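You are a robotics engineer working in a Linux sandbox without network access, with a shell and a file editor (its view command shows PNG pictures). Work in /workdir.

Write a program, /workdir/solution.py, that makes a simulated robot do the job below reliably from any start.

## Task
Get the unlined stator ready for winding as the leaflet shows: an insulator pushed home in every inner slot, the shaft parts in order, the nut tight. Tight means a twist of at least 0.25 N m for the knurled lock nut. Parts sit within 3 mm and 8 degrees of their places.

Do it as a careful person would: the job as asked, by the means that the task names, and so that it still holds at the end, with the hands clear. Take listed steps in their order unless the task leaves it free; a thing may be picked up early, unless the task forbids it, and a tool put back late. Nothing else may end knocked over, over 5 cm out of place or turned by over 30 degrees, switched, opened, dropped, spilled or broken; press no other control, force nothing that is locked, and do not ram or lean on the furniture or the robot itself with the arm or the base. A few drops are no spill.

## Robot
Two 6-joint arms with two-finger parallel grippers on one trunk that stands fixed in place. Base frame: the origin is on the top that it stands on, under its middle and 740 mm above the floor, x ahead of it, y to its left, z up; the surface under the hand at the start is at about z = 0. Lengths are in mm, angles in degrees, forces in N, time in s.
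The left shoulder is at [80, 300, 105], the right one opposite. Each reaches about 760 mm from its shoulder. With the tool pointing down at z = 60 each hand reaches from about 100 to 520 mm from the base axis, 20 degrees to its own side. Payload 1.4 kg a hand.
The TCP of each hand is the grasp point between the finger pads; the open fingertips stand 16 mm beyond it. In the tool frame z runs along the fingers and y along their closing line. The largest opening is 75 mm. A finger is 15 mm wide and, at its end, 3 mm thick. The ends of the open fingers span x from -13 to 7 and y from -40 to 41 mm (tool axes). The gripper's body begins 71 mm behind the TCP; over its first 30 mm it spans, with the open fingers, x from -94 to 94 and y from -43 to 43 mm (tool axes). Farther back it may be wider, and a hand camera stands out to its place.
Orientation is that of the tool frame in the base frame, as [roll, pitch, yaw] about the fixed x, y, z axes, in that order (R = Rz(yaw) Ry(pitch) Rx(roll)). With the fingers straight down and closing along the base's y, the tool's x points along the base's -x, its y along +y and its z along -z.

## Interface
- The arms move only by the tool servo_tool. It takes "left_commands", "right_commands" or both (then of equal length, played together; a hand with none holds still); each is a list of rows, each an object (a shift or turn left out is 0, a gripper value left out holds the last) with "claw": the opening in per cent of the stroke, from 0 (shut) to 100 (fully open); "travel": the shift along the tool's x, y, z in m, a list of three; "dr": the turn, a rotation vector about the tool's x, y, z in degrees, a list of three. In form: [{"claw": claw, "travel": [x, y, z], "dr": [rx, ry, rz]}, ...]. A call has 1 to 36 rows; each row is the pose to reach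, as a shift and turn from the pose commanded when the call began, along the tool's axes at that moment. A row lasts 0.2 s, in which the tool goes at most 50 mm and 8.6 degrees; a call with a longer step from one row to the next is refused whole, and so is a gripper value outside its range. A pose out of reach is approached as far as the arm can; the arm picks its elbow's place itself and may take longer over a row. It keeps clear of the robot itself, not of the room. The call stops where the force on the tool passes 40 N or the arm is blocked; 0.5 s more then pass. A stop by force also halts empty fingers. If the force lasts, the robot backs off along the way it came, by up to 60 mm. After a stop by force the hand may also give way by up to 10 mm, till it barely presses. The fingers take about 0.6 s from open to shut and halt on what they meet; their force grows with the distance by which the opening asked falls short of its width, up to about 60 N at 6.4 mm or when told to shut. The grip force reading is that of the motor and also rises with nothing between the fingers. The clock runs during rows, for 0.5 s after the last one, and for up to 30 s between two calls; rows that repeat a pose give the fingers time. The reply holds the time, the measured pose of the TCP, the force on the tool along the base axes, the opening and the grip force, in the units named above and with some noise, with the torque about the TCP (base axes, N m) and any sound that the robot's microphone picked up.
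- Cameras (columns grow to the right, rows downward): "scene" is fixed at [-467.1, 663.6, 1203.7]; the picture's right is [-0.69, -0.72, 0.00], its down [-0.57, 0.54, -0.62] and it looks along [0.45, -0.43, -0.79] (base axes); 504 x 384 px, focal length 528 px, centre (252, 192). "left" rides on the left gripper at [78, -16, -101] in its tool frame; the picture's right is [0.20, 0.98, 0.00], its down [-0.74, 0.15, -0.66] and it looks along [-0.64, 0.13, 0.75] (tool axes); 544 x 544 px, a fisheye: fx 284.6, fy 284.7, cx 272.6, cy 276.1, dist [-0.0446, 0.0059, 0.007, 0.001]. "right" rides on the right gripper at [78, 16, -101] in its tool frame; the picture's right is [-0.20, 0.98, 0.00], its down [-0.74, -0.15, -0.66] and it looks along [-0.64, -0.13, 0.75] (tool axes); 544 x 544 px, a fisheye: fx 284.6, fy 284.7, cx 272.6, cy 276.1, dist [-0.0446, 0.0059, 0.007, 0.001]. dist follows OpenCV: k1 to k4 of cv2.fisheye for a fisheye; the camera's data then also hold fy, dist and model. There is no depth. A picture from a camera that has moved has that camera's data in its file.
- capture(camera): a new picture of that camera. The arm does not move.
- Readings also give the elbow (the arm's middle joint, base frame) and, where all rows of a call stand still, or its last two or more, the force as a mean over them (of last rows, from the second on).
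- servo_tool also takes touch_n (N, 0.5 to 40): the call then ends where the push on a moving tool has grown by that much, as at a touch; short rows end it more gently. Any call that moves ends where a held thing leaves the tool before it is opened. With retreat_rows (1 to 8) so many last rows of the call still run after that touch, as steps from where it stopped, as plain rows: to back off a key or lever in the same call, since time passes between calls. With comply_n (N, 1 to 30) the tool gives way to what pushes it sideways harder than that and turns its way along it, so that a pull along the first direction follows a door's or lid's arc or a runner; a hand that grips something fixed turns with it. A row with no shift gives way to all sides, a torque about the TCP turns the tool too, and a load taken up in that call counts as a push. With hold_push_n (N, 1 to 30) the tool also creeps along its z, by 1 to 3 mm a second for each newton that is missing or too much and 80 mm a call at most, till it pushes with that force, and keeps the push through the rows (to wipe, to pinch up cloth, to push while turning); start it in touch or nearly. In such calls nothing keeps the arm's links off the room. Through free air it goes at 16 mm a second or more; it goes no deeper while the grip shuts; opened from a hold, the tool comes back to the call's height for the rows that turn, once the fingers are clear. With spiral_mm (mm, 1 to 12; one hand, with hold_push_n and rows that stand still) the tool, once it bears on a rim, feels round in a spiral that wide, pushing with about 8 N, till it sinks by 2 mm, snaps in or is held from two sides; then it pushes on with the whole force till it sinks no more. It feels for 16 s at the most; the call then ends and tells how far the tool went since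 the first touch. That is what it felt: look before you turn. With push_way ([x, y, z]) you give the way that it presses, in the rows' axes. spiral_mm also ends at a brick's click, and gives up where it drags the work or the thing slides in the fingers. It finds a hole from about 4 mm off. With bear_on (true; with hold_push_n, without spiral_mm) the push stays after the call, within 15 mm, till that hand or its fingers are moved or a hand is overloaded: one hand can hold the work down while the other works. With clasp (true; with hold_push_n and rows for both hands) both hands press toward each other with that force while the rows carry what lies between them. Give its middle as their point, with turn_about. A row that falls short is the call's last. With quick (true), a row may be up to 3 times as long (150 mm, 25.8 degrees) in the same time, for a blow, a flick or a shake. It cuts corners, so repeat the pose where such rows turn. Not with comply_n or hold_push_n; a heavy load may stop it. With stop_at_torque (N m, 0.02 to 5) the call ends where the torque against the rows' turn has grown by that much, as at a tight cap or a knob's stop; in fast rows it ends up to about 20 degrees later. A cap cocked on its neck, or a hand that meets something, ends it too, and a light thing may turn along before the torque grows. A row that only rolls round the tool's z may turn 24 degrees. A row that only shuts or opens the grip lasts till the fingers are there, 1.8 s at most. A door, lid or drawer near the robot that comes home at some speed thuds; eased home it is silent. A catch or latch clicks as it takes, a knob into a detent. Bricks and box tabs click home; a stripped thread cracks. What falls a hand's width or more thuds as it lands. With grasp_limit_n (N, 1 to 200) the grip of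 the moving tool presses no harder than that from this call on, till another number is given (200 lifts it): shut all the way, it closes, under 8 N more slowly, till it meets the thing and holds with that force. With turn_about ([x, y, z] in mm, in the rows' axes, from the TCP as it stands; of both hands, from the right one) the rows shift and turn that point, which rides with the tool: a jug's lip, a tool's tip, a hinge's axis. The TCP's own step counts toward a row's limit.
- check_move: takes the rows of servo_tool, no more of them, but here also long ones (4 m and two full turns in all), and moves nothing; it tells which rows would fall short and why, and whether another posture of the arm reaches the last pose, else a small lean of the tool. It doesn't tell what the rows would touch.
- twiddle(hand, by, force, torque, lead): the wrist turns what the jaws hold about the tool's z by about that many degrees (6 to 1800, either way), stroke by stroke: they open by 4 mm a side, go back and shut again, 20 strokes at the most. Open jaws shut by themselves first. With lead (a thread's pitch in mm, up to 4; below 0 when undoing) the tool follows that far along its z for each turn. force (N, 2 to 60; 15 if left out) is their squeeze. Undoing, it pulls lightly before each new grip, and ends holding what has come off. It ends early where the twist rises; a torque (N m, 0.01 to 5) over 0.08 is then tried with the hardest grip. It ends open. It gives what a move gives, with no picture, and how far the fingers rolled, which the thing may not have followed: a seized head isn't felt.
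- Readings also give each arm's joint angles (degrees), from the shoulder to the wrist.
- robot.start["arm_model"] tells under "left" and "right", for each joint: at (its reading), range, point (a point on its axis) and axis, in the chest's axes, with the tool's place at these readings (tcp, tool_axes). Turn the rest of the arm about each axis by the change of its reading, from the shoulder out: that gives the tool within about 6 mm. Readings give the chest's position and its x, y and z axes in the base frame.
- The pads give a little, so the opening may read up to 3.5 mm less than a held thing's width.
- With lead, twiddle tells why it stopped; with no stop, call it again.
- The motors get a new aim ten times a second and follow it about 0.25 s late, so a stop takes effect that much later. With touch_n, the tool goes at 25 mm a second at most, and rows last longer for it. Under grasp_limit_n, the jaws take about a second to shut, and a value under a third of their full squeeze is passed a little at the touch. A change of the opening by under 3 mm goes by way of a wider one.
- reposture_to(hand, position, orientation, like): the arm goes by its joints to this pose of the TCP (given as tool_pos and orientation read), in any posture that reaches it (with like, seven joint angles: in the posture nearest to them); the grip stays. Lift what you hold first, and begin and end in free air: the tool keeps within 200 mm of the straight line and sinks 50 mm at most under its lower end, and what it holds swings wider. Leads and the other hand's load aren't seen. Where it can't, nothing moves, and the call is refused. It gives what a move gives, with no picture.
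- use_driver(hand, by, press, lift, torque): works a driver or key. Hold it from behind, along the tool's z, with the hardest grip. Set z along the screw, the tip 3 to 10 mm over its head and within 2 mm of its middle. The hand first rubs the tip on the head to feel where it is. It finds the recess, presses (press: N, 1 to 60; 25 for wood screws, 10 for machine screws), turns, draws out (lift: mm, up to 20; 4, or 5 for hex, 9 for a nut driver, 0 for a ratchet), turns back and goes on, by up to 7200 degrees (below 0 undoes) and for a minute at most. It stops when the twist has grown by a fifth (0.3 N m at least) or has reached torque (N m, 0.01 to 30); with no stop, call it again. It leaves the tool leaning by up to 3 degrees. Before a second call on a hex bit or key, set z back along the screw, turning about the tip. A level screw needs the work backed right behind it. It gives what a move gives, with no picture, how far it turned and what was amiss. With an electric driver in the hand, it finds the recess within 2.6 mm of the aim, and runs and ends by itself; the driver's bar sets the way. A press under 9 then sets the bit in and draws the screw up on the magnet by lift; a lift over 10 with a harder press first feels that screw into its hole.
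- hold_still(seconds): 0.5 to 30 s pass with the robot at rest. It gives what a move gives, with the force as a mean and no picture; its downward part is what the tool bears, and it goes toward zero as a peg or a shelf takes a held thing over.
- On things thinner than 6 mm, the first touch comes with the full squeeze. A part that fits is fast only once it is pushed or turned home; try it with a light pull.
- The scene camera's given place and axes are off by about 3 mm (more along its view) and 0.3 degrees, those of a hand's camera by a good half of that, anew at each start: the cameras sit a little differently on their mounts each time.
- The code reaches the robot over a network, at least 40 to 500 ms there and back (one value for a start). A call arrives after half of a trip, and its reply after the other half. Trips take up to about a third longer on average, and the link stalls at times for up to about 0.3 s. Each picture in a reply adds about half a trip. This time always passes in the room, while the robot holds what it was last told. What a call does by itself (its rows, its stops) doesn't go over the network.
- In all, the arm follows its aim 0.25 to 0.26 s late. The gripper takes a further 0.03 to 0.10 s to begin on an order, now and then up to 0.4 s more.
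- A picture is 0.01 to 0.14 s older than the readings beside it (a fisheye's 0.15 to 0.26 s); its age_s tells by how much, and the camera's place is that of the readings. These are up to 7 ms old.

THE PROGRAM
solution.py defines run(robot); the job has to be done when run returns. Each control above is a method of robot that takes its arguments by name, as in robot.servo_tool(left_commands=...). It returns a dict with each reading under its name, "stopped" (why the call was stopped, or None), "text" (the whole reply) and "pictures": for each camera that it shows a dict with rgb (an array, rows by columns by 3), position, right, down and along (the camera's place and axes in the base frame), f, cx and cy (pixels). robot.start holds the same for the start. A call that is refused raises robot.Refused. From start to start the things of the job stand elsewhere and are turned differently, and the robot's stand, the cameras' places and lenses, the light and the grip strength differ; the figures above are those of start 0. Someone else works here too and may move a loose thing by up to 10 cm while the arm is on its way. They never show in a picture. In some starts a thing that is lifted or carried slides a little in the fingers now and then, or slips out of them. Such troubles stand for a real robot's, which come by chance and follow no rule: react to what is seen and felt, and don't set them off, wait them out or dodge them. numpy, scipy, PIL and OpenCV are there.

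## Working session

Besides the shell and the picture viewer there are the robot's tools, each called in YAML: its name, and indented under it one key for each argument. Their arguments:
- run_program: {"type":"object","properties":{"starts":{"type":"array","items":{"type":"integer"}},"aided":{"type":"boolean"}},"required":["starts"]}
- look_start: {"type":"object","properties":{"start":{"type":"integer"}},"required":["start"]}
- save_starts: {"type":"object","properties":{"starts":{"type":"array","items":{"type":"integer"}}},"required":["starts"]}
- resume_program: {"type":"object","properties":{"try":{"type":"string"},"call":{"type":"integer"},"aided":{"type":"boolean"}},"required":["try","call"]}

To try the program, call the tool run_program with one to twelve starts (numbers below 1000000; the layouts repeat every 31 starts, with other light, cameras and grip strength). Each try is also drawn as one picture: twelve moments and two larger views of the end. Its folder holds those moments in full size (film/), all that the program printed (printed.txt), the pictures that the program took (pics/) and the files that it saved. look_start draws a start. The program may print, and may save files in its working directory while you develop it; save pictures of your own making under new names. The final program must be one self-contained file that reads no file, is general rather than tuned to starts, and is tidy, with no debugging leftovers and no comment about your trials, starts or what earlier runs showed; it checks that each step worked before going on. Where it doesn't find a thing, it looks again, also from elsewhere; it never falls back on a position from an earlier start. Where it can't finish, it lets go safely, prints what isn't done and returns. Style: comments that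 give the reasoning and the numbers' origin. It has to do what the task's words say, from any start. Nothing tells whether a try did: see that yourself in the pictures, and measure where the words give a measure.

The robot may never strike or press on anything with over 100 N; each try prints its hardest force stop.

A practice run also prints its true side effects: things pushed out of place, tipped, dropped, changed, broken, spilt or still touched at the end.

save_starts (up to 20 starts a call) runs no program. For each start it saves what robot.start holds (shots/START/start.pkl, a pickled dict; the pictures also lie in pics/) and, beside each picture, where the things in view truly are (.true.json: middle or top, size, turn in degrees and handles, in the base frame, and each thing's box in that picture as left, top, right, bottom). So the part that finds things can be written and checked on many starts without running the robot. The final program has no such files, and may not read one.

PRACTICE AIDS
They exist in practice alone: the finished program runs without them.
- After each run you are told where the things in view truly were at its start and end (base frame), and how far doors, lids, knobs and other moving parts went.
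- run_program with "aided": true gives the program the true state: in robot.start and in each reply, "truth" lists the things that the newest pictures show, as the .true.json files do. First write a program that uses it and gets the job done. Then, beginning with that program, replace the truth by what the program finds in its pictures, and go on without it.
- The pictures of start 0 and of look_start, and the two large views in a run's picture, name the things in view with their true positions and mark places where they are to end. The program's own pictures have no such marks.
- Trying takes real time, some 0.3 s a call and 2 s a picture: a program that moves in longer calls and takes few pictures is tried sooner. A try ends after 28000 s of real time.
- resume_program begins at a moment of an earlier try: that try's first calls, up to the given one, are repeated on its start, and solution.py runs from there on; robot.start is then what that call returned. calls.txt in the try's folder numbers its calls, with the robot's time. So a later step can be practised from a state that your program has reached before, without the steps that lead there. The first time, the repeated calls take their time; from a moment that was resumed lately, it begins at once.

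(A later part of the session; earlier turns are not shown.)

```bash
cd /workdir; cat src/h_plan.py
```

```text
# ---------------------------------------------------------------- planning

FINGERTIP = block((-5.5, 6), (0,), (16,))
# What the robot keeps a hand away from on its own arm, as fitted to check_move's answers: the foot
# and the shoulder's drum, which turn with the first joint, and the upper arm.
HOUSING = np.concatenate([polar(49.0, np.arange(-90, 91, 12.0)) - z * UP for z in (45, 57, 69)]
                         + [polar(r, np.arange(-90, 121, 15.0))[:, [0, 2, 1]] + [20, y, 0]
                            for r, y in ((43, -21), (43, -7), (43, 7), (43, 21), (28, -21), (28, 21))])
UPPER_ARM = np.r_[block((25,), (-30, -15, 0, 15, 30), range(8, 270, 12)), block((10, -5), (-30, 30), range(8, 270, 12))]
PARKED_ARM = np.r_[column(62, -100, 45, 10), column(90, 45, 300, 12)]
LEVERS = np.radians([290.0, 290, 290, 166, 166, 100])     # mm that the hand goes for a degree of each joint
TILT, SLIDE = 11.0, 6.0                         # how a part is tilted and set off as it feels for its hole
INSERT_DEPTH = 9.0                              # deeper, the fingertips would be among the other cuffs
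HOVER = 35.0                                    # from here the camera sees a held part over the shaft's top
PUSH_OPENING = 8.0                              # so far apart, the fingertips can't slide into a cuff
ASLANT = 5.0                                    # the cost of a grasp in which the part may turn
NUT_GRIP_LEVEL = 155.5                          # fingertips here hold the nut over all of its way down


def turned(pose, yaw):
    return pose * Pose([0, 0, 0], rot_z(yaw))


def clearance(arm, angles, opening, cloud, load=None):
    """The least gap in mm between the hand, with its load, and these points, its own arm or the bench.

    The fingertips themselves may come down to the bench.
    """
    tool, body = arm.place(angles), hand(arm.side, round(opening))
    q = angles - arm.model.errors[OFFSET]
    as_read, joints, _ = chain(arm.side, q)
    gap = min([(abs(q - barred) * LEVERS).max() - 15 for barred in arm.barred], default=99.0)

    def near(points):
        return points[(abs(points - [5, 0, -75]) < [135, 95, 155]).all(1)]

    if norm((tool.p - shoulder(arm.side))[:2]) < 280:
        # The robot goes by its readings, and its margin leaves about 6 mm for their errors.
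        own = Pose(shoulder(arm.side), rot_z(-arm.side * q[0])).out(np.r_[HOUSING, UPPER_ARM @ rot_y(q[1]).T + [20, 0, 0]])
        gap = min(gap, body.gap(near(as_read.into(own))) - 2, body.gap(near(tool.into(own))) + 6)
    if norm((tool.p - shoulder(-arm.side))[:2]) < 350:
        cloud = np.r_[cloud, PARKED_ARM + shoulder(-arm.side)]
    # The forearm, about 64 mm wide, has to pass the mast and the other arm.
    reach = max((joints[3:5] - joints[0])[:, :2], key=norm)
    for post, radius in ((-joints[0, :2], 24), ((shoulder(-arm.side) - joints[0])[:2], 90)):
        gap = min(gap, norm(post - np.clip(post @ reach / (reach @ reach), 0, 1) * reach) - radius - 32)
    points = near(tool.into(cloud))
    bench = tool.out(body.corners[body.corners[:, 2] < 10])[:, 2].min()
    return min(gap, body.gap(points), bench, 99.0 if load is None else load.gap(points))


def raised(arm, tool, height=0.0):
    """Joint angles that put the tool this much higher, pitched outward as far as the reach asks."""
    out = heading(tool.p - shoulder(arm.side))
    for pitch in range(0, 60, 3):
        for pulled_in in (0, 1.5 * pitch):
            R = rot_z(out) @ rot_y(-pitch) @ rot_z(-out) @ tool.R
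            angles = arm.solve(Pose(tool.p + height * UP - polar(pulled_in, out), R))
            if arm.room(angles) > 1:
                return angles
    return None


def overlook(arm, above, opening, cloud):
    """Joint angles near this pose from which the camera looks down on the part, as steeply as there is room."""
    lean = math.degrees(math.asin(-above.R[2, 0]))
    for back in np.arange(lean - 10, 0, -8):
        angles = raised(arm, above * Pose(PINCH, rot_y(back)) * Pose(-PINCH))
        if angles is not None and clearance(arm, angles, opening, cloud) > 12:
            return angles
    return raised(arm, above)


def route(arm, goal, cloud, load=None):
    """Corners of a way to these joint angles that keeps well clear of all, or None.

    The hand goes up from where it is, across, and down; the lowest such way with room is taken.
    """
    start, opening = arm.angles, max(arm.opening, arm.claw)
    lowest = FINGERTIP if load is None else load.corners

    def gap(angles):
        return min(clearance(arm, angles, opening, cloud, load), arm.place(angles).out(lowest)[:, 2].min())

    def shortfall(corners, need):
        return max([need - gap(q) for a, b in zip(corners, corners[1:]) for q in arm.between(a, b, 14, 5)] + [0])

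    def climb(angles, level, need):
        """The way up to that level and what it lacks in room. If straight up is tight, it steps aside or slants."""
        tool, ways = arm.place(angles), []
        count = math.ceil((level - tool.p[2]) / 50)
        asides = polar(1.0, heading(tool.p - shoulder(arm.side)) + np.array([0, 60, 300, 120, 240, 180, 30, 330, 90, 270, 150, 210]))
        for first, slant in [(0 * UP, 0 * UP)] + [(0 * UP, 30 * way) for way in asides[:6]] + [(60 * way, 0 * UP) for way in asides]:
            steps = [raised(arm, tool.moved(first * part)) for part in (0.5, 1) if first.any() and count > 0] \
                + [raised(arm, tool.moved(first + (i + 0.5) * slant), (level - tool.p[2]) * (i + 1) / count) for i in range(count)]
            steps = [angles] + [step for step in steps if step is not None]
            ways.append((shortfall(steps, need), steps))
            if ways[-1][0] <= 0:
                break
        return min(ways, key=lambda way: way[0])

    best = 9.0, None
    ends = [min(12.0, gap(angles) - 1) for angles in (start, goal)]
    for level in (0, 110, 150, 205, 245) if ends[1] > -4 else ():
        (lack_up, up), (lack_down, down) = climb(start, level, ends[0]), climb(goal, level, ends[1])
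        tight, down = max(lack_up, lack_down), down[::-1]
        middle = (up[-1] + down[0]) / 2
        for across in ([], [np.r_[middle[0], PARK[1:4], middle[4:]]]):
            # The arm trails its command and cuts corners by up to 15 mm.
            short = max(2 * tight, shortfall([up[-1]] + across + [down[0]], 20.0 if level else max(12.0, min(ends))) / 2)
            if short < best[0]:
                best = short, up[1:] + across + down
            if short <= 0:
                return best[1]
    return best[1]


class Grasp:
    """A way to hold a part: the tool's pose in the part's frame, with what the jaws then span."""

    def __init__(self, shape, rest, yaw, lean, point, cost, fits=False, tip_height=None):
        """For the part resting with these axes, pinch this point of it with the hand turned by yaw and
        leaning to its camera's side. Only a grasp that fits leaves the part free to go to its place."""
        R, point = rot_z(yaw) @ rot_y(-lean) @ DOWN, rest @ point
        if tip_height is not None:
            point[2] = (shape.corners @ rest[2]).min() + tip_height - ((FINGERTIP - PINCH) @ R[2]).min()
        across = shape.corners @ rest.T @ R[:, 1]
        point += R[:, 1] * ((across.max() + across.min()) / 2 - point @ R[:, 1])
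        self.tool = Pose([0, 0, 0], rest.T) * Pose(point - R @ PINCH, R)
        self.width, self.cost, self.fits = np.ptp(across), cost, fits
        self.opening = min(75.0, self.width + 14)


@functools.cache
def grasps(shape):
    level, found = np.eye(3), []
    if shape is INSULATOR:
        # Best by the wide end of the cuff, with the camera toward the shaft. On the near side of the stator
        # the wrist can't turn so far. There the broad backs of the fingers clear the shaft at a lean of 34
        # degrees, and their thick roots, with the cuff held by its two ends, at a lean of -24 degrees.
        for yaw, twist, lean in itertools.product((0, 180), (0, 13, -13), (5, 8, 11, 0, 18, 34, -12, -24, -33)):
            found.append(Grasp(shape, level, yaw + twist, lean, [0, 0, 27.5], 0.02 * (abs(lean - 8) + abs(twist)), True))
        # Between two round ends, a cuff that isn't square to the jaws may be squeezed out.
        for yaw, twist, lean in itertools.product((90, 270), (0, 18, -18), (0, 18, 34, -12, -24, -33)):
            found.append(Grasp(shape, level, yaw + twist, lean, [-4.4, 0, 27], 0.6 + 0.02 * abs(lean) + abs(twist) / 6, lean < 0))
        # Gripped aslant, it may turn in the jaws, so that is only for getting it out of a tight spot.
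        for yaw, lean in itertools.product((45, 135, 225, 315), (0, -12, -24, -33)):
            found.append(Grasp(shape, level, yaw, lean, [-4.4, 0, 27], ASLANT))
    else:
        # The guard is held high, so that the fingertips stay above the cuffs until it is centred.
        tip_height = 5.5 if shape is GUARD else max(2.0, shape.height - 13)
        for lean in (12, 16, 20, 28, 8, 4, 0, 36, -6, -12, -18, -24, -33):
            found.append(Grasp(shape, level, 0, lean, [0, 0, 0], 0.02 * abs(lean - 12), True, tip_height))
    for rest in shape.rests[1:4]:
        cuff = heading(rest[:, 2]) + 180
        # Leaning by 42.5 degrees the camera just clears the bench, and so do the fingers' backs
        # once the part has been turned upright.
        for turn, end in ((0, max(shape.height - 6, shape.middle[2])), (180, 6.0))[:1 + (shape is INSULATOR)]:
            found.append(Grasp(shape, rest, cuff + turn, 42.5, [shape.middle[0], 0, end], 0.5, tip_height=1.2))
        for turn, lean in itertools.product((0, 180, 90, 270), (0, 25, -20, 38)):
            found.append(Grasp(shape, rest, cuff + turn, lean, shape.middle, 0.5 + 0.02 * abs(lean) + turn % 180 / 180, tip_height=1.5))
    return found


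def twins(shape, pose):
    """The poses in which a part is the same to the jaws as in this one."""
    if shape is INSULATOR:
        return [pose]
    ends = [Pose([0, 0, 0])] + [Pose(shape.height * UP, rot_x(180))] * int(pose.R[2, 2] < 0.9)
    return [pose * end * Pose([0, 0, 0], rot_z(yaw)) for end in ends for yaw in range(0, 360, 12)]


def tilted(shape, mouth, tilt, slide, depth):
    """A part at the mouth of its slot or at the shaft's top, with its toe down and this deep, and drawn
    back by slide from what the toe is to meet. The toe is an insulator's narrow end, or a bore's edge."""
    toe, back = (-14.8, 1) if shape is INSULATOR else (-SHAFT_RADIUS, -0.5)
    R = rot_y(-tilt)
    return mouth * Pose([toe + back * slide, 0, -depth] - R @ [toe, 0, 0], R)


# The tool's pose on a resting part, and the shifts to a near and a far point of the way there and back.
Approach = collections.namedtuple("Approach", "cost tool near far")


class Step:
    """Take a thing with this arm and grasp to a slot (its number), the shaft (None) or a pose on the bench."""

    def __init__(self, thing, arm, grasp, target):
        self.thing, self.arm, self.grasp, self.target = thing, arm, grasp, target
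        self.tool, self.tries = grasp.tool, 0          # the tool in the part's frame, as last seen

    @property
    def hold(self):
        return self.arm, self.grasp

    @property
    def slid(self):
        """Whether the part sits in the jaws too differently from what was planned to be fitted."""
        middles, axes = zip(*((tool.into(self.thing.shape.middle), tool.R[2]) for tool in (self.tool, self.grasp.tool)))
        return norm(np.subtract(*middles)) > 6.5 or np.dot(*axes) < math.cos(math.radians(10))

    @property
    def load(self):
        """A box round the held part, in the tool frame."""
        corners = self.thing.shape.corners
        return Solids([self.tool.into(block(*zip(corners.min(0), corners.max(0))))])


class Planner:
    """Chooses arm, grasp and slot. A hold is a pair of arm and grasp; costs are small where all has room."""

    def __init__(self, scene, arms):
        self.scene, self.arms = scene, arms
        self.tables, self.failed = {}, collections.Counter()
        self.daring = 0.0                  # mm taken off the gap asked for round a part in a tight spot

    def ease(self, arm, tools, opening, cloud, room=4.0, gap=2.5, above=None):
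        """The cost of going through these tool poses, or None if the arm can't.

        above is one more, which the tool need not keep to where the reach asks it to pitch.
        """
        postures = []
        for tool in tools:
            postures.append(arm.solve(tool))
            if arm.room(postures[-1]) < room:
                return None
        gaps, room = [], min(map(arm.room, postures))
        for angles in itertools.chain(postures, (raised(arm, tool) for tool in [above] if tool)):
            gaps.append(-99.0 if angles is None else clearance(arm, angles, opening, cloud))
            if gaps[-1] < gap:
                return None
        # Costs rise ever more steeply as the gap or a joint's room runs out. With the elbow under
        # 55 degrees the arm is nearly straight, and comes to rest less exactly.
        return np.interp(min(gaps), (-3, 3, 10), (5, 1.4, 0)) + np.interp(room, (0, 2.5, 7, 15), (3, 1.3, 0.25, 0)) \
            + 0.04 * max(0.0, 55 - postures[0][2])

    def ways_out(self, arm, tool, floor):
        """The ways to lift a part, each as the shifts to two points on it: straight up, along the fingers,
        or aslant from under the stator's rim or the arm's shoulder.

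        At the first point the tallest part is still under that rim. Off a rack's peg it has to go straight.
        """
        aways = [(tool.p - centre)[:2] for centre in (self.scene.stator.p, shoulder(arm.side))]
        ways = [UP, tool.R[:, 2] / tool.R[2, 2]] + [UP + polar(0.7, heading(away)) for away in aways if norm(away) < 200]
        return [(24 * UP if floor == RACK_TOP else 22 * way, 45 * way) for way in ways]

    def on_bench(self, hold, shape, pose, floor, cloud, room=3.0, gap=2.5):
        """The cheapest Approach for a hold to take up or put down a resting part, or None."""
        (arm, grasp), options, top = hold, [], pose.out(shape.corners)[:, 2].max()
        for twin in twins(shape, pose):
            tool = twin * grasp.tool
            tips = tool.out(FINGERTIP)[:, 2].min()
            # The jaws have to close level, on a hand that leans by 45 degrees at most.
            if abs(tool.R[2, 1]) < 0.09 and tool.R[2, 2] < -0.7 and tips > floor - 1 \
                    and (least := self.ease(arm, [tool], grasp.opening, cloud, room, gap)) is not None:
                for near, far in self.ways_out(arm, tool, floor):
                    # On a slanting way the open jaws, 7 mm off the part, must not sweep it along.
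                    sweep = abs(near @ tool.R[:, 1]) * (top - tips) / near[2]
                    near[:2] /= max(1.0, sweep / 6)
                    cost = self.ease(arm, [tool, tool.moved(near)], grasp.opening, cloud, room, gap, tool.moved(far))
                    if cost is not None:
                        options.append(Approach(cost + grasp.cost + 0.01 * norm(far[:2]), tool, near, far))
                        if cost < least + 0.3:
                            break
        return min(options, key=lambda option: option.cost, default=None)

    def in_slot(self, arm, tool_in_part, k):
        slot = self.scene.slot(k)
        parts = [tilted(INSULATOR, slot, *way) for way in ((TILT, 0, 3), (0, 0, INSERT_DEPTH + 2), (0, 0, 2), (TILT, SLIDE, -12))]
        return self.ease(arm, [part * tool_in_part for part in parts], 22, self.scene.fixtures(), 1.0, 1.5,
                         slot.moved(HOVER * UP) * tool_in_part)

    def push_hold(self, k, last_arm):
        """The arm, and the tool's pose in the slot's frame, with the fingertips on the wide end of a seated cuff.

        The hand stays nearly upright, as a tip that leans would wedge in the bore.
        """
        slot, cloud, options = self.scene.slot(k), self.scene.fixtures(), []
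        for yaw, lean in itertools.product(range(0, 360, 15), (0, 6, 12, -6, -12, 18)):
            R = rot_z(yaw) @ rot_y(-lean) @ DOWN
            tips = FINGERTIP @ R.T
            home = Pose([-1 - tips[:, 0].mean(), -tips[:, 1].mean(), INSULATOR.height - BODY_LENGTH - tips[:, 2].min()], R)
            options += [(lean ** 2 / 180 + 0.01 * (slot * home).apart(arm.tool)[1] + 3 * (arm is not last_arm), arm, home)
                        for arm in self.arms]
        best = math.inf, None, None
        for cost, arm, home in sorted(options, key=lambda option: option[0]):
            if cost < best[0]:
                low, high, above = ((slot * home).moved(h * UP) for h in (-2, 20, HOVER))
                ease = self.ease(arm, [low, high], PUSH_OPENING, cloud, 1.0, 2.0, above)
                if ease is not None and cost + ease < best[0]:
                    best = cost + ease, arm, home
        return best[1:]

    def on_shaft(self, arm, tool_in_part, shape, turns):
        """The cost of threading a part on the shaft, for each of these turns that works."""
        seat, cloud, costs = self.scene.seat(shape), self.scene.fixtures(), {}
        for turn in turns:
            part = seat * Pose([0, 0, 0], rot_z(turn))
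            tools = [part.moved((z - seat.p[2]) * UP) * tool_in_part for z in (SHAFT_TOP + 20, SHAFT_TOP - 8, seat.p[2])]
            cost = self.ease(arm, tools, 2 * shape.radius + 4, cloud, 2.0, 2.0)
            if cost is not None:
                costs[turn] = cost
        return costs

    def stroke(self, arm, tool_in_part, level):
        """The longest run of turns about the shaft, clockwise and 6 degrees apart, that a hand on the nut
        can go through with the nut's foot at that level. A nearly straight elbow (14 degrees) is too slack."""
        cloud, runs = self.scene.fixtures(), [[]]
        behind = heading(shoulder(arm.side) - self.scene.stator.p) - heading(self.scene.stator.R[:, 0])
        for turn in behind - np.arange(0, 360, 6.0):
            tool = turned(self.scene.stator, turn).moved(level * UP) * tool_in_part
            if self.ease(arm, [tool], 48, cloud, 4.0) is not None and arm.solve(tool)[2] > 42:
                runs[-1].append(turn)
            else:
                runs.append([])
        return max(runs, key=len)

    def nut_hold(self, last_arm):
        """The arm, the grasp and the turns that give the longest strokes on the nut."""
        options = []
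        for arm, lean in itertools.product(self.arms, (8, 14, 20, 28, 36)):
            tool = Grasp(NUT, np.eye(3), 0, lean, [0, 0, 0], 0, tip_height=0.0).tool
            turns = self.stroke(arm, tool, NUT_GRIP_LEVEL)
            options.append((len(turns) - 0.15 * lean + 2 * (arm is last_arm), arm, tool, turns))
        return max(options, key=lambda option: option[0])[1:]

    def goals(self, shape):
        """For each hold that can bring such a part to a free place, the cost for each place.

        A hold that suits a place much worse than the best one does is left out, as a regrasp is safer.
        """
        key = shape, self.scene.stator
        if key not in self.tables:
            table = {}
            for arm, grasp in itertools.product(self.arms, grasps(shape)):
                if grasp.fits and shape is INSULATOR:
                    table |= {((arm, grasp), k): self.in_slot(arm, grasp.tool, k) for k in range(SLOTS)}
                elif grasp.fits and (costs := self.on_shaft(arm, grasp.tool, shape, np.arange(SLOTS) * SLOT_STEP)):
                    # The nut needs room for its strokes, too.
                    table[(arm, grasp), None] = min(costs.values()) + (8 if shape is NUT else 1) / len(costs)
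            self.tables[key] = {way: cost for way, cost in table.items() if cost is not None}
        goals = collections.defaultdict(dict)
        for place in {None, *range(SLOTS)} - self.scene.lined:
            costs = {hold: cost + self.failed[hold, k] for (hold, k), cost in self.tables[key].items() if k == place}
            least = min((cost + hold[1].cost for hold, cost in costs.items()), default=0.0)
            for hold, cost in costs.items():
                if cost + hold[1].cost < least + 2.5 + 2 * self.daring:
                    goals[hold][place] = cost
        return goals

    def pickups(self, thing, holds):
        cloud = self.scene.obstacles(thing)
        ways = {hold: self.on_bench(hold, thing.shape, thing.pose, thing.floor, cloud, 3.0, 2.5 - self.daring) for hold in holds}
        return {hold: way.cost + 1.5 * self.failed[thing, hold] for hold, way in ways.items()
                if way is not None and self.failed[thing, hold] < 3}

    def direct(self, things, last_arm):
        """The best step that brings one of these things straight to its place, or None.

        Things and places are matched as a whole, so that few are left for which a regrasp is needed.
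        """
        goals = self.goals(things[0].shape)
        places = list({k for costs in goals.values() for k in costs})
        none = 20.0
        costs, holds = np.full((len(things), len(places)), none), {}
        for i, thing in enumerate(things):
            for hold, cost in self.pickups(thing, goals).items():
                for j, k in enumerate(places):
                    if cost + goals[hold].get(k, none) < costs[i, j]:
                        costs[i, j], holds[i, j] = cost + goals[hold][k], hold
        pairs = [pair for pair in zip(*linear_sum_assignment(costs)) if pair in holds]
        if not pairs:
            return None
        i, j = min(pairs, key=lambda pair: costs[pair] + 1.5 * (holds[pair][0] is not last_arm) + 2 * things[pair[0]].failures)
        return Step(things[i], *holds[i, j], places[j])

    def stages(self, thing):
        """Poses on free spots of the bench in which the thing can wait for another grasp."""
        shape, upness = thing.shape, thing.pose.R[2, 2]
        rests = [np.eye(3)] + ([] if upness > 0.9 else [thing.pose.R] if upness > -0.9 else shape.rests[1:3])
        return [shape.resting(rot_z(yaw) @ R, spot, 0.0) for spot in self.scene.free_spots(thing) for R in rests
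                for yaw in range(0, 360 if shape is INSULATOR or R[2, 2] < 0.9 else 1, 30)]

    def relay(self, thing, holding=None):
        """The first step of the shortest chain of regrasps that ends with the thing in its place, or None.

        The rest of the chain is kept with the thing, so that the next plan can only be shorter.
        """
        goals, stages, cloud = self.goals(thing.shape), self.stages(thing) + thing.chain, self.scene.obstacles(thing)
        holds = list(itertools.product(self.arms, grasps(thing.shape)))

        @functools.cache
        def cost_at(hold, stage):
            way = self.on_bench(hold, thing.shape, stage, 0.0, cloud, 6.0, 3.5)
            return math.inf if way is None else way.cost

        def cheapest(options):
            return min(options, key=lambda option: option[0], default=(math.inf, None))

        def possible(options):
            return {key: option for key, option in options.items() if option[0] < math.inf}

        firsts = {holding: 0.0} if holding else self.pickups(thing, holds)
        in_hand = {hold: (cost, []) for hold, cost in firsts.items()}
        for _ in range(3):
            put_down = possible({stage: cheapest((cost + cost_at(hold, stage), chain + [(hold, stage)])
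                                                 for hold, (cost, chain) in in_hand.items()) for stage in stages})
            cost, chain = cheapest((cost + cost_at(hold, stage) + min(goals[hold].values()), chain)
                                   for stage, (cost, chain) in put_down.items() for hold in goals)
            if cost < math.inf:
                thing.chain = [stage for _, stage in chain[1:]]
                return Step(thing, *chain[0][0], chain[0][1])
            in_hand = possible({hold: cheapest((cost + cost_at(hold, stage), chain) for stage, (cost, chain) in put_down.items())
                                for hold in holds})
        return None

    def next_step(self, shape, last_arm):
        """The next step for a part of this kind; the gaps asked for are cut only if there is no other."""
        things = sorted((t for t in self.scene.things if t.shape is shape), key=lambda t: (t.failures, not t.upright))
        for self.daring in (0.0, 2.5, 5.0) if things else ():
            step = self.direct(things, last_arm)
            for thing in things:
                step = step or self.relay(thing)
            if step is not None:
                return step
        return None
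```

```bash
cd /workdir; sed -n 1,330p src/i_job.py
```

```text
# --------------------------------------------------------------------- job

# Postures from which a hand's camera sees all of its half of the bench, with the hand over 200 mm up.
SURVEY = np.array([(0, 0, 85, 80, 90, 0), (40, 0, 85, 80, 90, 0), (62, 0, 85, 84, 85, 85), (25, 10, 75, 84, 85, 85),
                   (-15, 10, 75, 84, 85, 85), (-55, 10, 75, 84, 85, 85), (-85, -12, 96, 84, 90, -85),
                   (-45, -12, 96, 84, 90, -85), (-5, -12, 96, 84, 90, -85), (35, -12, 96, 84, 90, -85),
                   (70, -12, 96, 84, 90, -85), (15, -25, 108, 86, 90, 0), (-50, -10, 92, 84, 90, 0)], float)
# Yaw, roll and least pitch of the hand for looking at one place from several sides.
VANTAGES = [(-80, -10, 20), (-60, 12, 15), (0, 0, 40), (0, 0, 18), (60, -12, 15), (80, 10, 20)]
NUT_TURNS = 8.0                        # the nut has 9 mm to go on a pitch of 1.5 mm; the rest is to spare
TIGHT = 0.42                           # N m: the task's 0.25 and what the friction in the reading may vary
PATIENCE = 30                          # steps without progress; a part that is regrasped thrice takes eight


def vantages(arm, point, lowest, kinds=VANTAGES):
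    """Postures that have this point in the middle of the picture, with the tool no lower than that."""
    postures, bearing = [], heading(point - shoulder(arm.side))
    for yaw, roll, least in kinds:
        for pitch, distance in itertools.product(range(least, 61, 6), range(125, 300, 20)):
            R = rot_z(bearing) @ rot_y(-pitch) @ rot_x(roll) @ rot_z(yaw) @ DOWN
            tool = Pose(point - R @ [25, 0, distance], R)
            if tool.p[2] > lowest and distance < 129 + 4 * (pitch - least) and arm.room(arm.solve(tool)) > 3:
                postures.append(arm.solve(tool))
                break
    return postures


class Job:
    def __init__(self, robot):
        self.arms = [Arm(robot, "left"), Arm(robot, "right")]
        self.scene = self.planner = None
        self.arm = self.arms[0]            # the one at work; the other is parked
        self.held = None                   # the step whose part is in the hand
        self.inspected = self.slots_checked = self.tight = False
        self.pushes = collections.Counter()        # how often each slot's insulator has been pushed
        self.idle = 0                      # steps since the job last got on

    # ---- getting about

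    def go(self, goal, rest=2):
        """Take the working arm, with what it holds, clear of everything to these joint angles."""
        way = None if goal is None else route(self.arm, goal, self.scene.obstacles(), self.held and self.held.load)
        if way is None:
            raise NoWay(f"the {self.arm.name} hand has no clear way")
        self.arm.travel(way, rest)

    def change_to(self, arm):
        if arm is not self.arm:
            self.go(PARK, 0)
            self.arm = arm

    # ---- looking

    @staticmethod
    def sweep(arm, postures):
        """Views from those of these high postures that the arm can get to. It ends parked."""
        views = []
        for angles in postures:
            with contextlib.suppress(NoWay):
                arm.travel([angles], 2)
                views.append(arm.look())
        arm.travel([PARK])
        return views

    def survey(self):
        """Find the stator, learn the arms' errors from how it shows, and find all the parts."""
        # Straight up at first, then pitched outward, as the wrist can't stay upright any higher.
        for arm in self.arms:
            up = [raised(arm, arm.tool, height) for height in (25, 55, 85)]
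            arm.travel(up + [PARK] * (arm is not self.arm))
        views = [view for arm in self.arms for view in self.sweep(arm, SURVEY)]
        stator = learn(self.arms, None, views)
        if stator is None:
            raise Mishap("the stator is nowhere to be seen")
        for arm in self.arms:
            if norm((stator.p - shoulder(arm.side))[:2]) < 680:
                views += self.sweep(arm, vantages(arm, stator.p + CORE_TOP * UP, 200))
                stator = learn(self.arms, stator, views)
        self.scene = Scene(stator)
        # An arm that has hardly seen the stator is still degrees out, and is left parked.
        sightings = collections.Counter(view.arm for view in views if view.sighting is not None)
        log('sightings', [sightings[arm] for arm in self.arms], 'stator', self.scene.stator.p)  #DBG
        self.arms = [arm for arm in self.arms if sightings[arm] >= 4]
        if not self.arms:
            raise Mishap("the stator shows in too few pictures")
        self.arm, self.planner = self.arms[0], Planner(self.scene, self.arms)
        views = [view for view in views if view.arm in self.arms]
        self.scene.map_bench(views)
        self.scene.search(views)

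    def tour(self, point, lowest):
        """Views of a point from several sides."""
        views = []
        for kinds in (VANTAGES[1::2], VANTAGES[::2]):
            for angles in vantages(self.arm, point, lowest, kinds):
                if len(views) < 3:
                    with contextlib.suppress(NoWay):
                        self.go(angles)
                        views.append(self.arm.look())
        return views

    def seek(self, thing, point):
        """Look round this point of the bench for a thing that isn't where it should be."""
        scene, self.arm.claw = self.scene, 75.0
        views, known = self.tour(point * [1, 1, 0], 105), thing in scene.things
        if known:
            if len(scene.best_views(views, thing.middle, 2)) < 2:
                # Its place is hidden from here, so nothing speaks against what was seen before.
                thing.doubted = True
                return
            scene.things.remove(thing)
        others = list(scene.things)
        scene.update(views)
        found = min((new for new in scene.things if new.shape is thing.shape and new not in others),
                    key=lambda new: norm(new.middle - point), default=None)
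        thing.doubted = found is not None and norm(found.middle - thing.middle) < 8
        if known and not thing.doubted:
            scene.shun(thing.middle)
            scene.mirages += [(thing.shape, thing.middle)] * (found is None)
        if found is not None:
            log('found', found.shape.name, found.middle, found.pose.R[2, 2], found.floor, found.match)  #DBG
            # It keeps its record, so that what has failed with it isn't tried again and again.
            thing.pose, thing.floor = found.pose, found.floor
            scene.things[scene.things.index(found)] = thing

    def look_everywhere(self):
        views, self.idle = [], self.idle + PATIENCE // 4
        for arm in sorted(self.arms, key=lambda arm: arm is not self.arm):
            self.change_to(arm)
            arm.claw = 75.0
            self.go(PARK, 0)
            views += self.sweep(arm, SURVEY)
        self.scene.update(views)

    def inspect(self):
        """See from several sides where the stator stands now, and what is in it and on it."""
        scene, yaw, places = self.scene, heading(self.scene.stator.R[:, 0]), []
        if self.held is None:
            self.change_to(min(self.arms, key=lambda arm: norm(shoulder(arm.side) - scene.stator.p) - 120 * (arm is self.arm)))
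            self.arm.claw = 75.0
        views = self.tour(scene.stator.p + CORE_TOP * UP, 200)
        for view in views:
            reckoned = view.pose
            found = scene.stator if lock_on_stator(view, scene.stator) else search_stator(view)
            if found is not None:
                found = reckoned * view.pose.inv() * found
                places.append([*found.out(CORE_TOP * UP)[:2], yaw + wrap(heading(found.R[:, 0]) - yaw, SLOT_STEP)])
            view.pose = reckoned
        if not places:
            raise Mishap("the stator is nowhere to be seen")
        shift, turn = stator_frame(np.mean(places, 0)).apart(scene.stator)
        log('inspect', len(views), np.array(places) - [*scene.stator.p[:2], yaw])  #DBG
        if shift > 2.0 or turn > 1.5:
            scene.stator = stator_frame(np.mean(places, 0))
        views = [view for view in views if lock_on_stator(view, scene.stator)]
        for view in views: spy(view, NUT, scene.seat(GUARD), 'inspect')  #DBG
        if len(views) >= 2:
            scene.take_stock(views)
        self.inspected = True
        return views

    def sight_stator(self, view):
        """Lock a view on the stator. Gives the map from the scene to the arm's own reckoning there.

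        If the hand hides too much of it, the reckoning alone is good to a millimetre after an inspection.
        """
        reckoned = view.pose
        if lock_on_stator(view, self.scene.stator):
            log('lock', len(view.eyelets[0]), (reckoned * view.pose.inv()).out(self.scene.stator.p + CORE_TOP * UP) - self.scene.stator.p - CORE_TOP * UP)  #DBG
        elif not self.inspected:
            self.inspect()
            raise Mishap("the stator didn't show where it was, and has been looked at again")
        return reckoned * view.pose.inv()

    def hover(self, tool):
        """Come down beside the shaft, having seen from above it that the stator is still there. Gives the view."""
        self.go(raised(self.arm, tool, 45), 1)
        self.sight_stator(self.arm.look())
        self.go(raised(self.arm, tool))
        return self.arm.look()

    def sight_load(self, view):
        """See how the part sits in the jaws."""
        step, shape = self.held, self.held.thing.shape
        tool = view.pose * view.arm.model.seat.inv()
        spy(view, shape, tool * step.tool.inv(), 'prior')  #DBG
        part = fit_in_jaws(view, shape, tool * step.tool.inv(), tool, tool.out(PINCH))
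        spy(view, shape, part, 'hand')  #DBG
        if shape is PLATE:
            turn, clarity = notch_turn(view, part)
            log('notches', turn, clarity)  #DBG
            part = turned(part, turn * (clarity > 0.3))
        step.tool = part.inv() * tool

    def check_load(self, view):
        """Make sure that the part is still held so that it can be fitted."""
        if self.holds_well():
            self.sight_load(view)
        if not self.holds_well() or self.held.slid:
            raise Mishap(f"the {self.held.thing.shape.name} has moved in the jaws")

    # ---- taking and putting down

    def holds_well(self, width=None):
        """Whether the jaws span the part as planned. The pads give, so they read up to 3.5 mm less."""
        return -4.5 < self.arm.opening - (width or self.held.grasp.width) < 2.0

    def pick(self, step):
        """Take the step's part, unless a close look shows that it has to be planned anew."""
        arm, thing, grasp, shape = step.arm, step.thing, step.grasp, step.thing.shape
        self.change_to(arm)
        cloud, gap = self.scene.obstacles(thing), 0.5 - self.planner.daring
        _, tool, near, far = self.planner.on_bench(step.hold, shape, thing.pose, thing.floor, cloud, 3.0, gap + 2)
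        arm.claw = grasp.opening
        self.go(overlook(arm, tool.moved(far), grasp.opening, cloud))
        before, view = thing.pose, arm.look()
        seen = self.scene.confirm(thing, view)
        spy(view, shape, thing.pose, 'pick')  #DBG
        log('close look', seen, pose_miss(thing.pose, before))  #DBG
        if not seen and not thing.doubted:
            self.seek(thing, thing.middle)
            return
        tool = thing.pose * before.inv() * tool
        shift, turn = thing.pose.apart(before)
        if shift > 10 or turn > 20 or self.planner.ease(arm, [tool, tool.moved(near)], grasp.opening, cloud, 0.5, gap) is None:
            return
        if arm.tool.apart(tool)[1] > 8:
            self.go(raised(arm, tool.moved(far)), 0)
        arm.settle(tool, 0.7 * near, 1.4)
        arm.grip(0, grasp_limit_n=25 if shape is INSULATOR else 40)
        log('width', arm.opening, grasp.width)  #DBG
        # A part that is gripped aslant may well turn, and is only to be put down anyway.
        if not self.holds_well(grasp.width) and not (grasp.cost >= ASLANT and arm.opening > 8):
            if arm.opening < 3 and not seen:
                self.scene.mirages.append((shape, thing.middle))
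                self.scene.things.remove(thing)
            arm.grip(grasp.opening)
            arm.shift(near)
            self.seek(thing, thing.middle)
            raise Mishap(f"the jaws didn't close on the {shape.name}")
        self.scene.things.remove(thing)
        self.planner.failed[thing, step.hold] -= 1
        # The part is held as far off as the hand stood, except across the jaws, which centre it.
        off = tool.inv() * arm.tool
        self.held, step.tool = step, grasp.tool * Pose(off.p * [1, 0, 1], off.R)
        if shape is PLATE and thing.upright:
            step.tool = Pose([0, 0, 0], rot_z(-notch_turn(view, tool * grasp.tool.inv())[0])) * step.tool
        arm.burden, self.inspected, thing.doubted = WEIGHTS[shape], False, False
        arm.shift(near, 5)

    def let_go(self, opening):
        self.held, self.arm.burden = None, 0.0
        self.arm.grip(opening)

    def shelve(self):
        """Give up on what the held part was to do: it goes back on the bench."""
        step = self.held
        self.planner.failed[step.hold, step.target] += step.tries
        if isinstance(step.target, Pose):
            self.scene.shun(step.target.out(step.thing.shape.middle))
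            step.thing.chain = []
        plan = self.planner.relay(step.thing, step.hold)
        step.target, step.tries = step.thing.pose if plan is None else plan.target, 0

    def put_down(self):
        """Set the part on the bench, level, for another grasp."""
        arm, step, shape = self.arm, self.held, self.held.thing.shape
        floor, cloud = round(step.target.out(shape.corners)[:, 2].min()), self.scene.obstacles(step.thing)
        way = self.planner.on_bench(step.hold, shape, step.target, floor, cloud, 0.5, -3.0)
        if way is None:
            raise Mishap(f"there is no room to put the {shape.name} down")
        part = way.tool * step.grasp.tool.inv()
        self.go(raised(arm, way.tool.moved(way.far)))
        if self.holds_well():
            self.sight_load(arm.look())
        tool = part * step.tool
        if self.planner.ease(arm, [tool, tool.moved(way.near)], step.grasp.opening, cloud, 0.5, -3.0) is None:
            tool = way.tool
        arm.settle(tool.moved(way.near / 3), 0.4 * way.near, 2.0)
        arm.press([tool.moved(h * UP) for h in (5, 2, 0, 0, 0)], [-f * UP for f in (0, 0, 0, 1, 2)], step.tool.into([0, 0, 0]))
        shift = (arm.tool.p - tool.p) * [1, 1, 0]
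        log('put down', pose_miss(arm.tool, tool))  #DBG
        arm.press([tool], [0 * UP], PINCH)
        self.let_go(max(step.grasp.opening, arm.opening + 14))
        step.thing.pose, step.thing.floor = part.moved(shift), floor
        self.scene.things.append(step.thing)
        arm.shift(way.near)

    # ---- fitting

    def bear(self, parts, forces, rest=1):
        """Lead the held part through these poses with these forces on its foot. Gives where it gets to."""
        step = self.held
        self.arm.press([part * step.tool for part in parts], forces, step.tool.into([-4, 0, 0]), rest)
        return self.arm.tool * step.tool.inv()

    def feel_in(self, mouth):
        """Dip the tilted part's toe in, slide it along till it is caught, and bring the part upright.

        This finds a hole that is 2 mm off, with forces of 2 N at the most. Gives where the part gets to.
        """
        shape = self.held.thing.shape
        ahead, dip = (-mouth.R[:, 0], 3.0) if shape is INSULATOR else (mouth.R[:, 0], 2.5)
        self.arm.settle(tilted(shape, mouth, TILT, SLIDE, -2) * self.held.tool, 10 * UP, 1.1)
        ways = [(TILT, SLIDE, depth) for depth in (0, dip - 1.5, dip)] + [(TILT, slide, dip) for slide in (4, 2, 0.5, 0.5)] \
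            + [(tilt, 0.3, dip) for tilt in (8, 5, 2, 0, 0)]
        forces = [0 * UP, 0 * UP, -UP] + [push * ahead - UP for push in (0.3, 0.6, 1, 1.5)] + [ahead - 2 * UP] * 5
        part = self.bear([tilted(shape, mouth, *way) for way in ways], forces)
        log('upright', pose_miss(mouth.inv() * part, Pose([0, 0, 0])))  #DBG
        return part

    def lead_down(self, slot, part):
        """Lead an insulator whose toe is caught down into its slot. Gives how deep it gets."""
        toe = Pose([-TEARDROP_LENGTH, 0, 0])
        for swing in (0, 8, 12):
            # Beyond a millimetre of slack, the slot tells better than the picture how the part sits in the jaws.
            off = (part.p - slot.p) * [1, 1, 0]
            mouth = slot.moved(off * max(0.0, 1 - 1 / (norm(off) + 1e-6)))
            if swing:
                # A turn about the narrow end brings the wide end over the slot.
                wiggle = [(turned(mouth * toe, yaw) * toe.inv()).moved(-5.5 * UP) for yaw in swing * np.sin(np.linspace(0, 2 * math.pi, 13))]
                wiggle = [pose for pose in wiggle if self.arm.room(self.arm.solve(pose * self.held.tool)) > 0]
                part = self.bear(wiggle, [-2 * UP] * len(wiggle)) if wiggle else part
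                log('wiggled', slot.p[2] - part.p[2])  #DBG
            if slot.p[2] - part.p[2] > 3.5:
                part = self.bear([mouth.moved(-down * UP) for down in (6, 8, INSERT_DEPTH, INSERT_DEPTH)], [-UP] * 4)
                log('down', pose_miss(slot.inv() * part, Pose([0, 0, 0])))  #DBG
            if slot.p[2] - part.p[2] > INSERT_DEPTH - 1.5:
                break
        return slot.p[2] - part.p[2]
```

```bash
cd /workdir; sed -n 331,640p src/i_job.py
```

```text
    def line_slot(self):
        arm, step, k = self.arm, self.held, self.held.target
        view = self.hover(self.scene.slot(k).moved(HOVER * UP) * step.tool)
        slot = self.sight_stator(view) * self.scene.slot(k)
        self.check_load(view)
        depth = self.lead_down(slot, self.feel_in(slot))
        if depth < INSERT_DEPTH - 2.5:
            # Stuck on the face, it shows by how much it sits higher in the jaws; the hand gives by 1 mm.
            if 1 < depth < 4.5:
                step.tool = step.tool.moved(-min(depth - 1, 2.5) * UP)
            raise Mishap(f"the insulator didn't go into slot {k}")
        self.let_go(step.grasp.width + 6)
        self.scene.lined.add(k)
        self.scene.proud.add(k)
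        arm.shift(18 * UP)
        self.push_home(k, slot)

    def push_home(self, k, slot=None):
        """Press on the cuff with the fingertips. slot is its place as the working arm has just seen it."""
        self.pushes[k] += 1
        arm, home = self.planner.push_hold(k, self.arm)
        if arm is None:
            raise NoWay(f"slot {k} is out of reach")
        fresh = slot is not None and arm is self.arm
        self.change_to(arm)
        arm.claw = PUSH_OPENING
        if not fresh:
            slot = self.sight_stator(self.hover(self.scene.slot(k).moved(HOVER * UP) * home)) * self.scene.slot(k)
        home = slot * home
        if arm.tool.apart(home)[1] > 25:
            self.go(raised(arm, home, 25), 0)
        arm.follow(arm.line(arm.tool, home.moved(18 * UP), 8), 2)
        arm.press([home.moved(h * UP) for h in (14, 10, 6, 3, 0, 0, 0, 0)], [-f * UP for f in (0, 0, 0, 0, 1, 3, 6, 8)],
                  FINGERTIP.mean(0))
        sunk = home.p[2] - arm.tool.p[2]
        log('pushed', pose_miss(slot.inv() * arm.tool, slot.inv() * home)[:3], math.degrees(math.acos(-home.R[2, 2])), 'left', -sunk)  #DBG
        arm.follow(arm.line(home, home.moved(20 * UP), 7))
        # The hand gives by about 1.5 mm under these 8 N; with no cuff under it, it would go on by over 5 mm.
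        if -0.7 < sunk < 4.5:
            self.scene.proud.discard(k)
        else:
            self.inspect()

    def thread(self):
        """Put a shaft part over the shaft's top and lead it down to its seat."""
        arm, step, shape = self.arm, self.held, self.held.thing.shape
        costs = self.planner.on_shaft(arm, step.tool, shape, np.arange(SLOTS) * SLOT_STEP)
        if not costs:
            raise Mishap(f"the {shape.name} can't be threaded on with this grasp")
        turn = min(costs, key=costs.get)
        if shape is NUT:
            # It starts as far anticlockwise as it can, for a long first stroke.
            turns = self.planner.stroke(arm, step.tool, SHAFT_TOP + 3) or [turn]
            turn = max(costs, key=lambda turn: wrap(turn - np.mean(turns)) - 20 * costs[turn])
        top = turned(self.scene.stator, turn).moved(SHAFT_TOP * UP)
        self.go(arm.solve(top.moved(20 * UP) * step.tool))
        view = arm.look()
        top = self.sight_stator(view) * top
        self.check_load(view)
        if shape is NUT:
            return self.start_nut(top, (turn - turns[-1] + 20) % 360 - 20)
        depth = top.p[2] - self.feel_in(top).p[2]
        travel = SHAFT_TOP - self.scene.seat(shape).p[2]
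        while depth < travel - 1.0:
            aim = min(travel, depth + 12)
            part = self.bear([top.moved(-down * UP) for down in np.linspace(depth, aim, 5)[1:]], [-UP] * 4, 2)
            log('lower', aim, pose_miss(top.inv() * part, Pose([0, 0, 0])))  #DBG
            if top.p[2] - part.p[2] < aim - 1.5:
                stir = [1.5 * polar(1.0, angle) - 2 * UP for angle in range(0, 720, 60)] + [-2 * UP]
                part = self.bear([part.moved(-UP)] * len(stir), stir)
                log('stir', pose_miss(top.inv() * part, Pose([0, 0, 0])))  #DBG
            if top.p[2] - part.p[2] < depth + 1:
                break
            depth = top.p[2] - part.p[2]
        # The part may have slid in the jaws by some millimetres.
        if depth < travel - 4:
            arm.shift((depth + 10) * UP)
            raise Mishap(f"the {shape.name} didn't go down the shaft")
        for _ in range(3 * (shape is PLATE)):
            view = arm.look()
            lock_on_stator(view, self.scene.stator)
            turn, clarity = notch_turn(view, self.scene.seat(PLATE))
            log('notches at seat', turn, clarity)  #DBG
            if abs(turn) < 2.5 or clarity < 0.3:
                break
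            part = self.bear([turned(part, -turn)] * 2, [-UP] * 2)
        self.let_go(step.grasp.width + 4)
        self.scene.stack.append(shape)
        arm.shift((travel + 10) * UP, 10)

    def start_nut(self, top, sweep):
        """Set the nut on the shaft's top, turn it clockwise by sweep under a light push, and try it with a pull."""
        arm = self.arm
        arm.settle(top.moved(2 * UP) * self.held.tool, 8 * UP, 1.1)
        self.bear([top] * 4, [-push * UP for push in range(4)], 2)
        parts = [turned(top, -turn) for turn in np.linspace(0, sweep, math.ceil(abs(sweep) / 6) + 1)]
        low = self.bear(parts, [-3 * UP] * len(parts), 2).p[2]
        lifted = self.bear(parts[-1:] * 3, [0 * UP, 2 * UP, 4 * UP], 2).p[2] - low
        log('nut started', sweep, low - top.p[2], 'lifted', lifted)  #DBG
        # A loose nut would have followed the 4 N by over 2 mm.
        if lifted > 1.7:
            raise Mishap("the nut's thread didn't take")
        self.bear(parts[-1:] * 2, [-UP] * 2)
        self.let_go(48)
        self.scene.stack.append(NUT)
        arm.shift(20 * UP)

    def wind(self, tools, down):
        """Turn the nut through these tool poses under a push. Gives the twist against that, friction included."""
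        try:
            self.arm.press(tools, [-down * UP] * len(tools), PINCH, 2)
        except Mishap:
            # Jaws that slip round a seated nut are reported as having lost it.
            if "left the tool" not in str(self.arm.reply["stopped"]):
                raise
            return math.inf
        return self.arm.torque[2]

    def tighten(self):
        """Run the nut down in strokes, with so light a grip that the jaws slip when it seats; then pull it tight."""
        arm, tool, turns = self.planner.nut_hold(self.arm)
        if len(turns) < 5:
            raise Mishap("there is no room to turn the nut")
        self.change_to(arm)
        arm.claw, middle = 48.0, len(turns) // 2
        self.go(raised(arm, turned(self.scene.stator, turns[middle]).moved(NUT_GRIP_LEVEL * UP) * tool, 34))
        base = self.sight_stator(arm.look()) * self.scene.stator.moved(NUT_GRIP_LEVEL * UP)
        tools = [turned(base, turn) * tool for turn in turns]
        arm.settle(tools[middle], 20 * UP, 2.0)
        at, idle, seated = middle, [], False
        for _ in range(math.ceil(NUT_TURNS * 360 / (turns[0] - turns[-1]))):
            arm.follow([arm.solve(tool) for tool in tools[at::-1]], 2)
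            if arm.adrift:
                arm.settle(tools[0], 4 * UP, 2.0)
            at = 0
            arm.grip(0, grasp_limit_n=60 if seated else 15)
            if not self.holds_well(2 * NUT.radius):
                arm.grip(48)
                self.scene.stack.remove(NUT)
                raise Mishap("the nut isn't on the shaft")
            # Seated, the thread stiffens by 0.025 N m a degree, so it is turned on by one step of 6 degrees
            # at a time. A push of 15 N keeps the stator from turning along.
            was_seated, rising = seated, 0
            while at < len(tools) - 1 and seated == was_seated and not self.tight:
                last = min(len(tools) - 1, at + (1 if seated else 9))
                twist, at = self.wind(tools[at + 1:last + 1], 15 if seated else 3), last
                friction = np.median(idle) if len(idle) > 2 else 0.08
                log('wind', at, seated, twist, friction, arm.tool.p - tools[at].p, arm.opening)  #DBG
                if not seated:
                    idle.append(twist)
                    seated = twist > friction + 0.1
                elif twist < math.inf:
                    rising += twist > friction + 0.3
                    self.tight = twist > friction + TIGHT or rising > 2
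            if was_seated:
                arm.press([tools[at]], [0 * UP], PINCH)
                # A whole stroke without a rise shows that it was only the arm's friction.
                seated = twist > friction + 0.1
            arm.grip(48)
            if self.tight:
                break
        arm.shift(30 * UP)
        match, rise = rise_over(self.inspect(), NUT, self.scene.seat(NUT), np.arange(-3, 12, 0.25))
        log('nut height', match, rise)  #DBG
        if not self.tight or match > LIKELY and rise > 2:
            self.tight = False
            raise Mishap("the nut isn't down on the collar")

    # ---- the whole

    def undone(self):
        """What is still to be done, in its order."""
        empty = SLOTS - len(self.scene.lined) if self.scene else SLOTS
        return [f"line {empty} of the slots"] * (empty > 0) + ["push the insulators home"] * bool(empty or self.scene.proud) \
            + [f"put on the {shape.name}" for shape in SHAFT_PARTS[len(self.scene.stack) if self.scene else 0:]] \
            + ["tighten the nut"] * (not self.tight)

    def to_push(self):
        """The slots whose insulators stand proud, unless three pushes haven't changed that."""
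        return [k for k in self.scene.proud if self.pushes[k] < 3]

    def fetch(self, shape):
        if not any(thing.shape is shape for thing in self.scene.things):
            self.inspect()
            if self.scene.missing(shape) > 0:
                self.look_everywhere()
            if self.scene.missing(shape) > 0 and not any(thing.shape is shape for thing in self.scene.things):
                self.scene.mirages = []
                raise Mishap(f"no {shape.name} is to be seen")
            return
        step = self.planner.next_step(shape, self.arm)
        if step is None:
            self.look_everywhere()
            raise Mishap(f"no {shape.name} is within reach")
        log_step(self, step)  #DBG
        step.thing.failures += 1
        self.planner.failed[step.thing, step.hold] += 1
        self.pick(step)

    def deliver(self):
        step = self.held
        if step.tries >= 3 or step.target in self.scene.lined:
            self.shelve()
        step.tries += 1
        if isinstance(step.target, Pose):
            self.put_down()
        elif step.target is None:
            self.thread()
        else:
            self.line_slot()

    def advance(self):
        """Do the next thing that has to be done."""
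        scene = self.scene
        if self.held is None: checkpoint(self)  #DBG
        if self.held is not None:
            self.deliver()
        elif self.to_push():
            self.push_home(min(self.to_push()))
        elif len(scene.lined) < SLOTS:
            self.fetch(INSULATOR)
            self.slots_checked = False
        elif not self.slots_checked:
            self.inspect()
            self.slots_checked = not self.to_push()
        elif len(scene.stack) < len(SHAFT_PARTS):
            self.fetch(SHAFT_PARTS[len(scene.stack)])
        else:
            self.tighten()

    def back_off(self):
        """Rise from where the hand has got to: clear of the shaft if it holds a ring that may be on it."""
        arm = self.arm
        on_shaft = norm((arm.tool.out(PINCH) - self.scene.stator.p)[:2]) < 20
        height = max(SHAFT_TOP + 45 - arm.tool.p[2], 0) if on_shaft else 24.0 * (arm.tool.p[2] < 130)
        steps = [raised(arm, arm.tool, h) for h in np.arange(6, height + 1, 6)]
        if steps and steps[0] is not None:
            arm.follow([angles for angles in steps if angles is not None])

    def recover(self):
        """After a mishap, back off and find out what has become of the part."""
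        arm, step = self.arm, self.held
        if step is None:
            if arm.claw == 0:
                arm.grip(min(75.0, arm.opening + 12))
            self.back_off()
            return
        arm.grip(0)
        place = arm.tool.p
        if arm.opening < 3:
            self.let_go(4)
            self.back_off()
            if norm((place - self.scene.stator.p)[:2]) < CORE_RADIUS + 30:
                self.inspect()
            if self.scene.missing(step.thing.shape) > 0:
                self.seek(step.thing, place)
            return
        self.back_off()
        if not self.holds_well() or step.slid or isinstance(step.target, Pose):
            self.shelve()

    def work(self):
        """Go on until all is done, or until nothing has come of many steps in a row."""
        self.survey()
        self.carry_on()

    def carry_on(self):
        best = 0
        while not self.tight and self.idle <= PATIENCE:
            try:
                self.advance()
            except Mishap as mishap:
                print(mishap)
                log('MISHAP', mishap)  #DBG
                with contextlib.suppress(Mishap):
                    self.recover()
            done = len(self.scene.lined) + len(self.scene.stack)
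            best, self.idle = max(best, done), (self.idle + 1) * (done <= best)

    def finish(self):
        """Put down what is still held, and take the hands clear."""
        if self.held is not None:
            with contextlib.suppress(Mishap):
                self.shelve()
                self.put_down()
        if self.held is not None:
            self.let_go(75.0)
        if self.scene is not None:
            with contextlib.suppress(Mishap):
                self.back_off()
                self.go(PARK, 0)


def run(robot):
    job = Job(robot)
    try:
        job.work()
    except Mishap as mishap:
        print(mishap)
    job.finish()
    print("Not done: " + "; ".join(job.undone()) if job.undone() else "The stator is ready for winding.")
```

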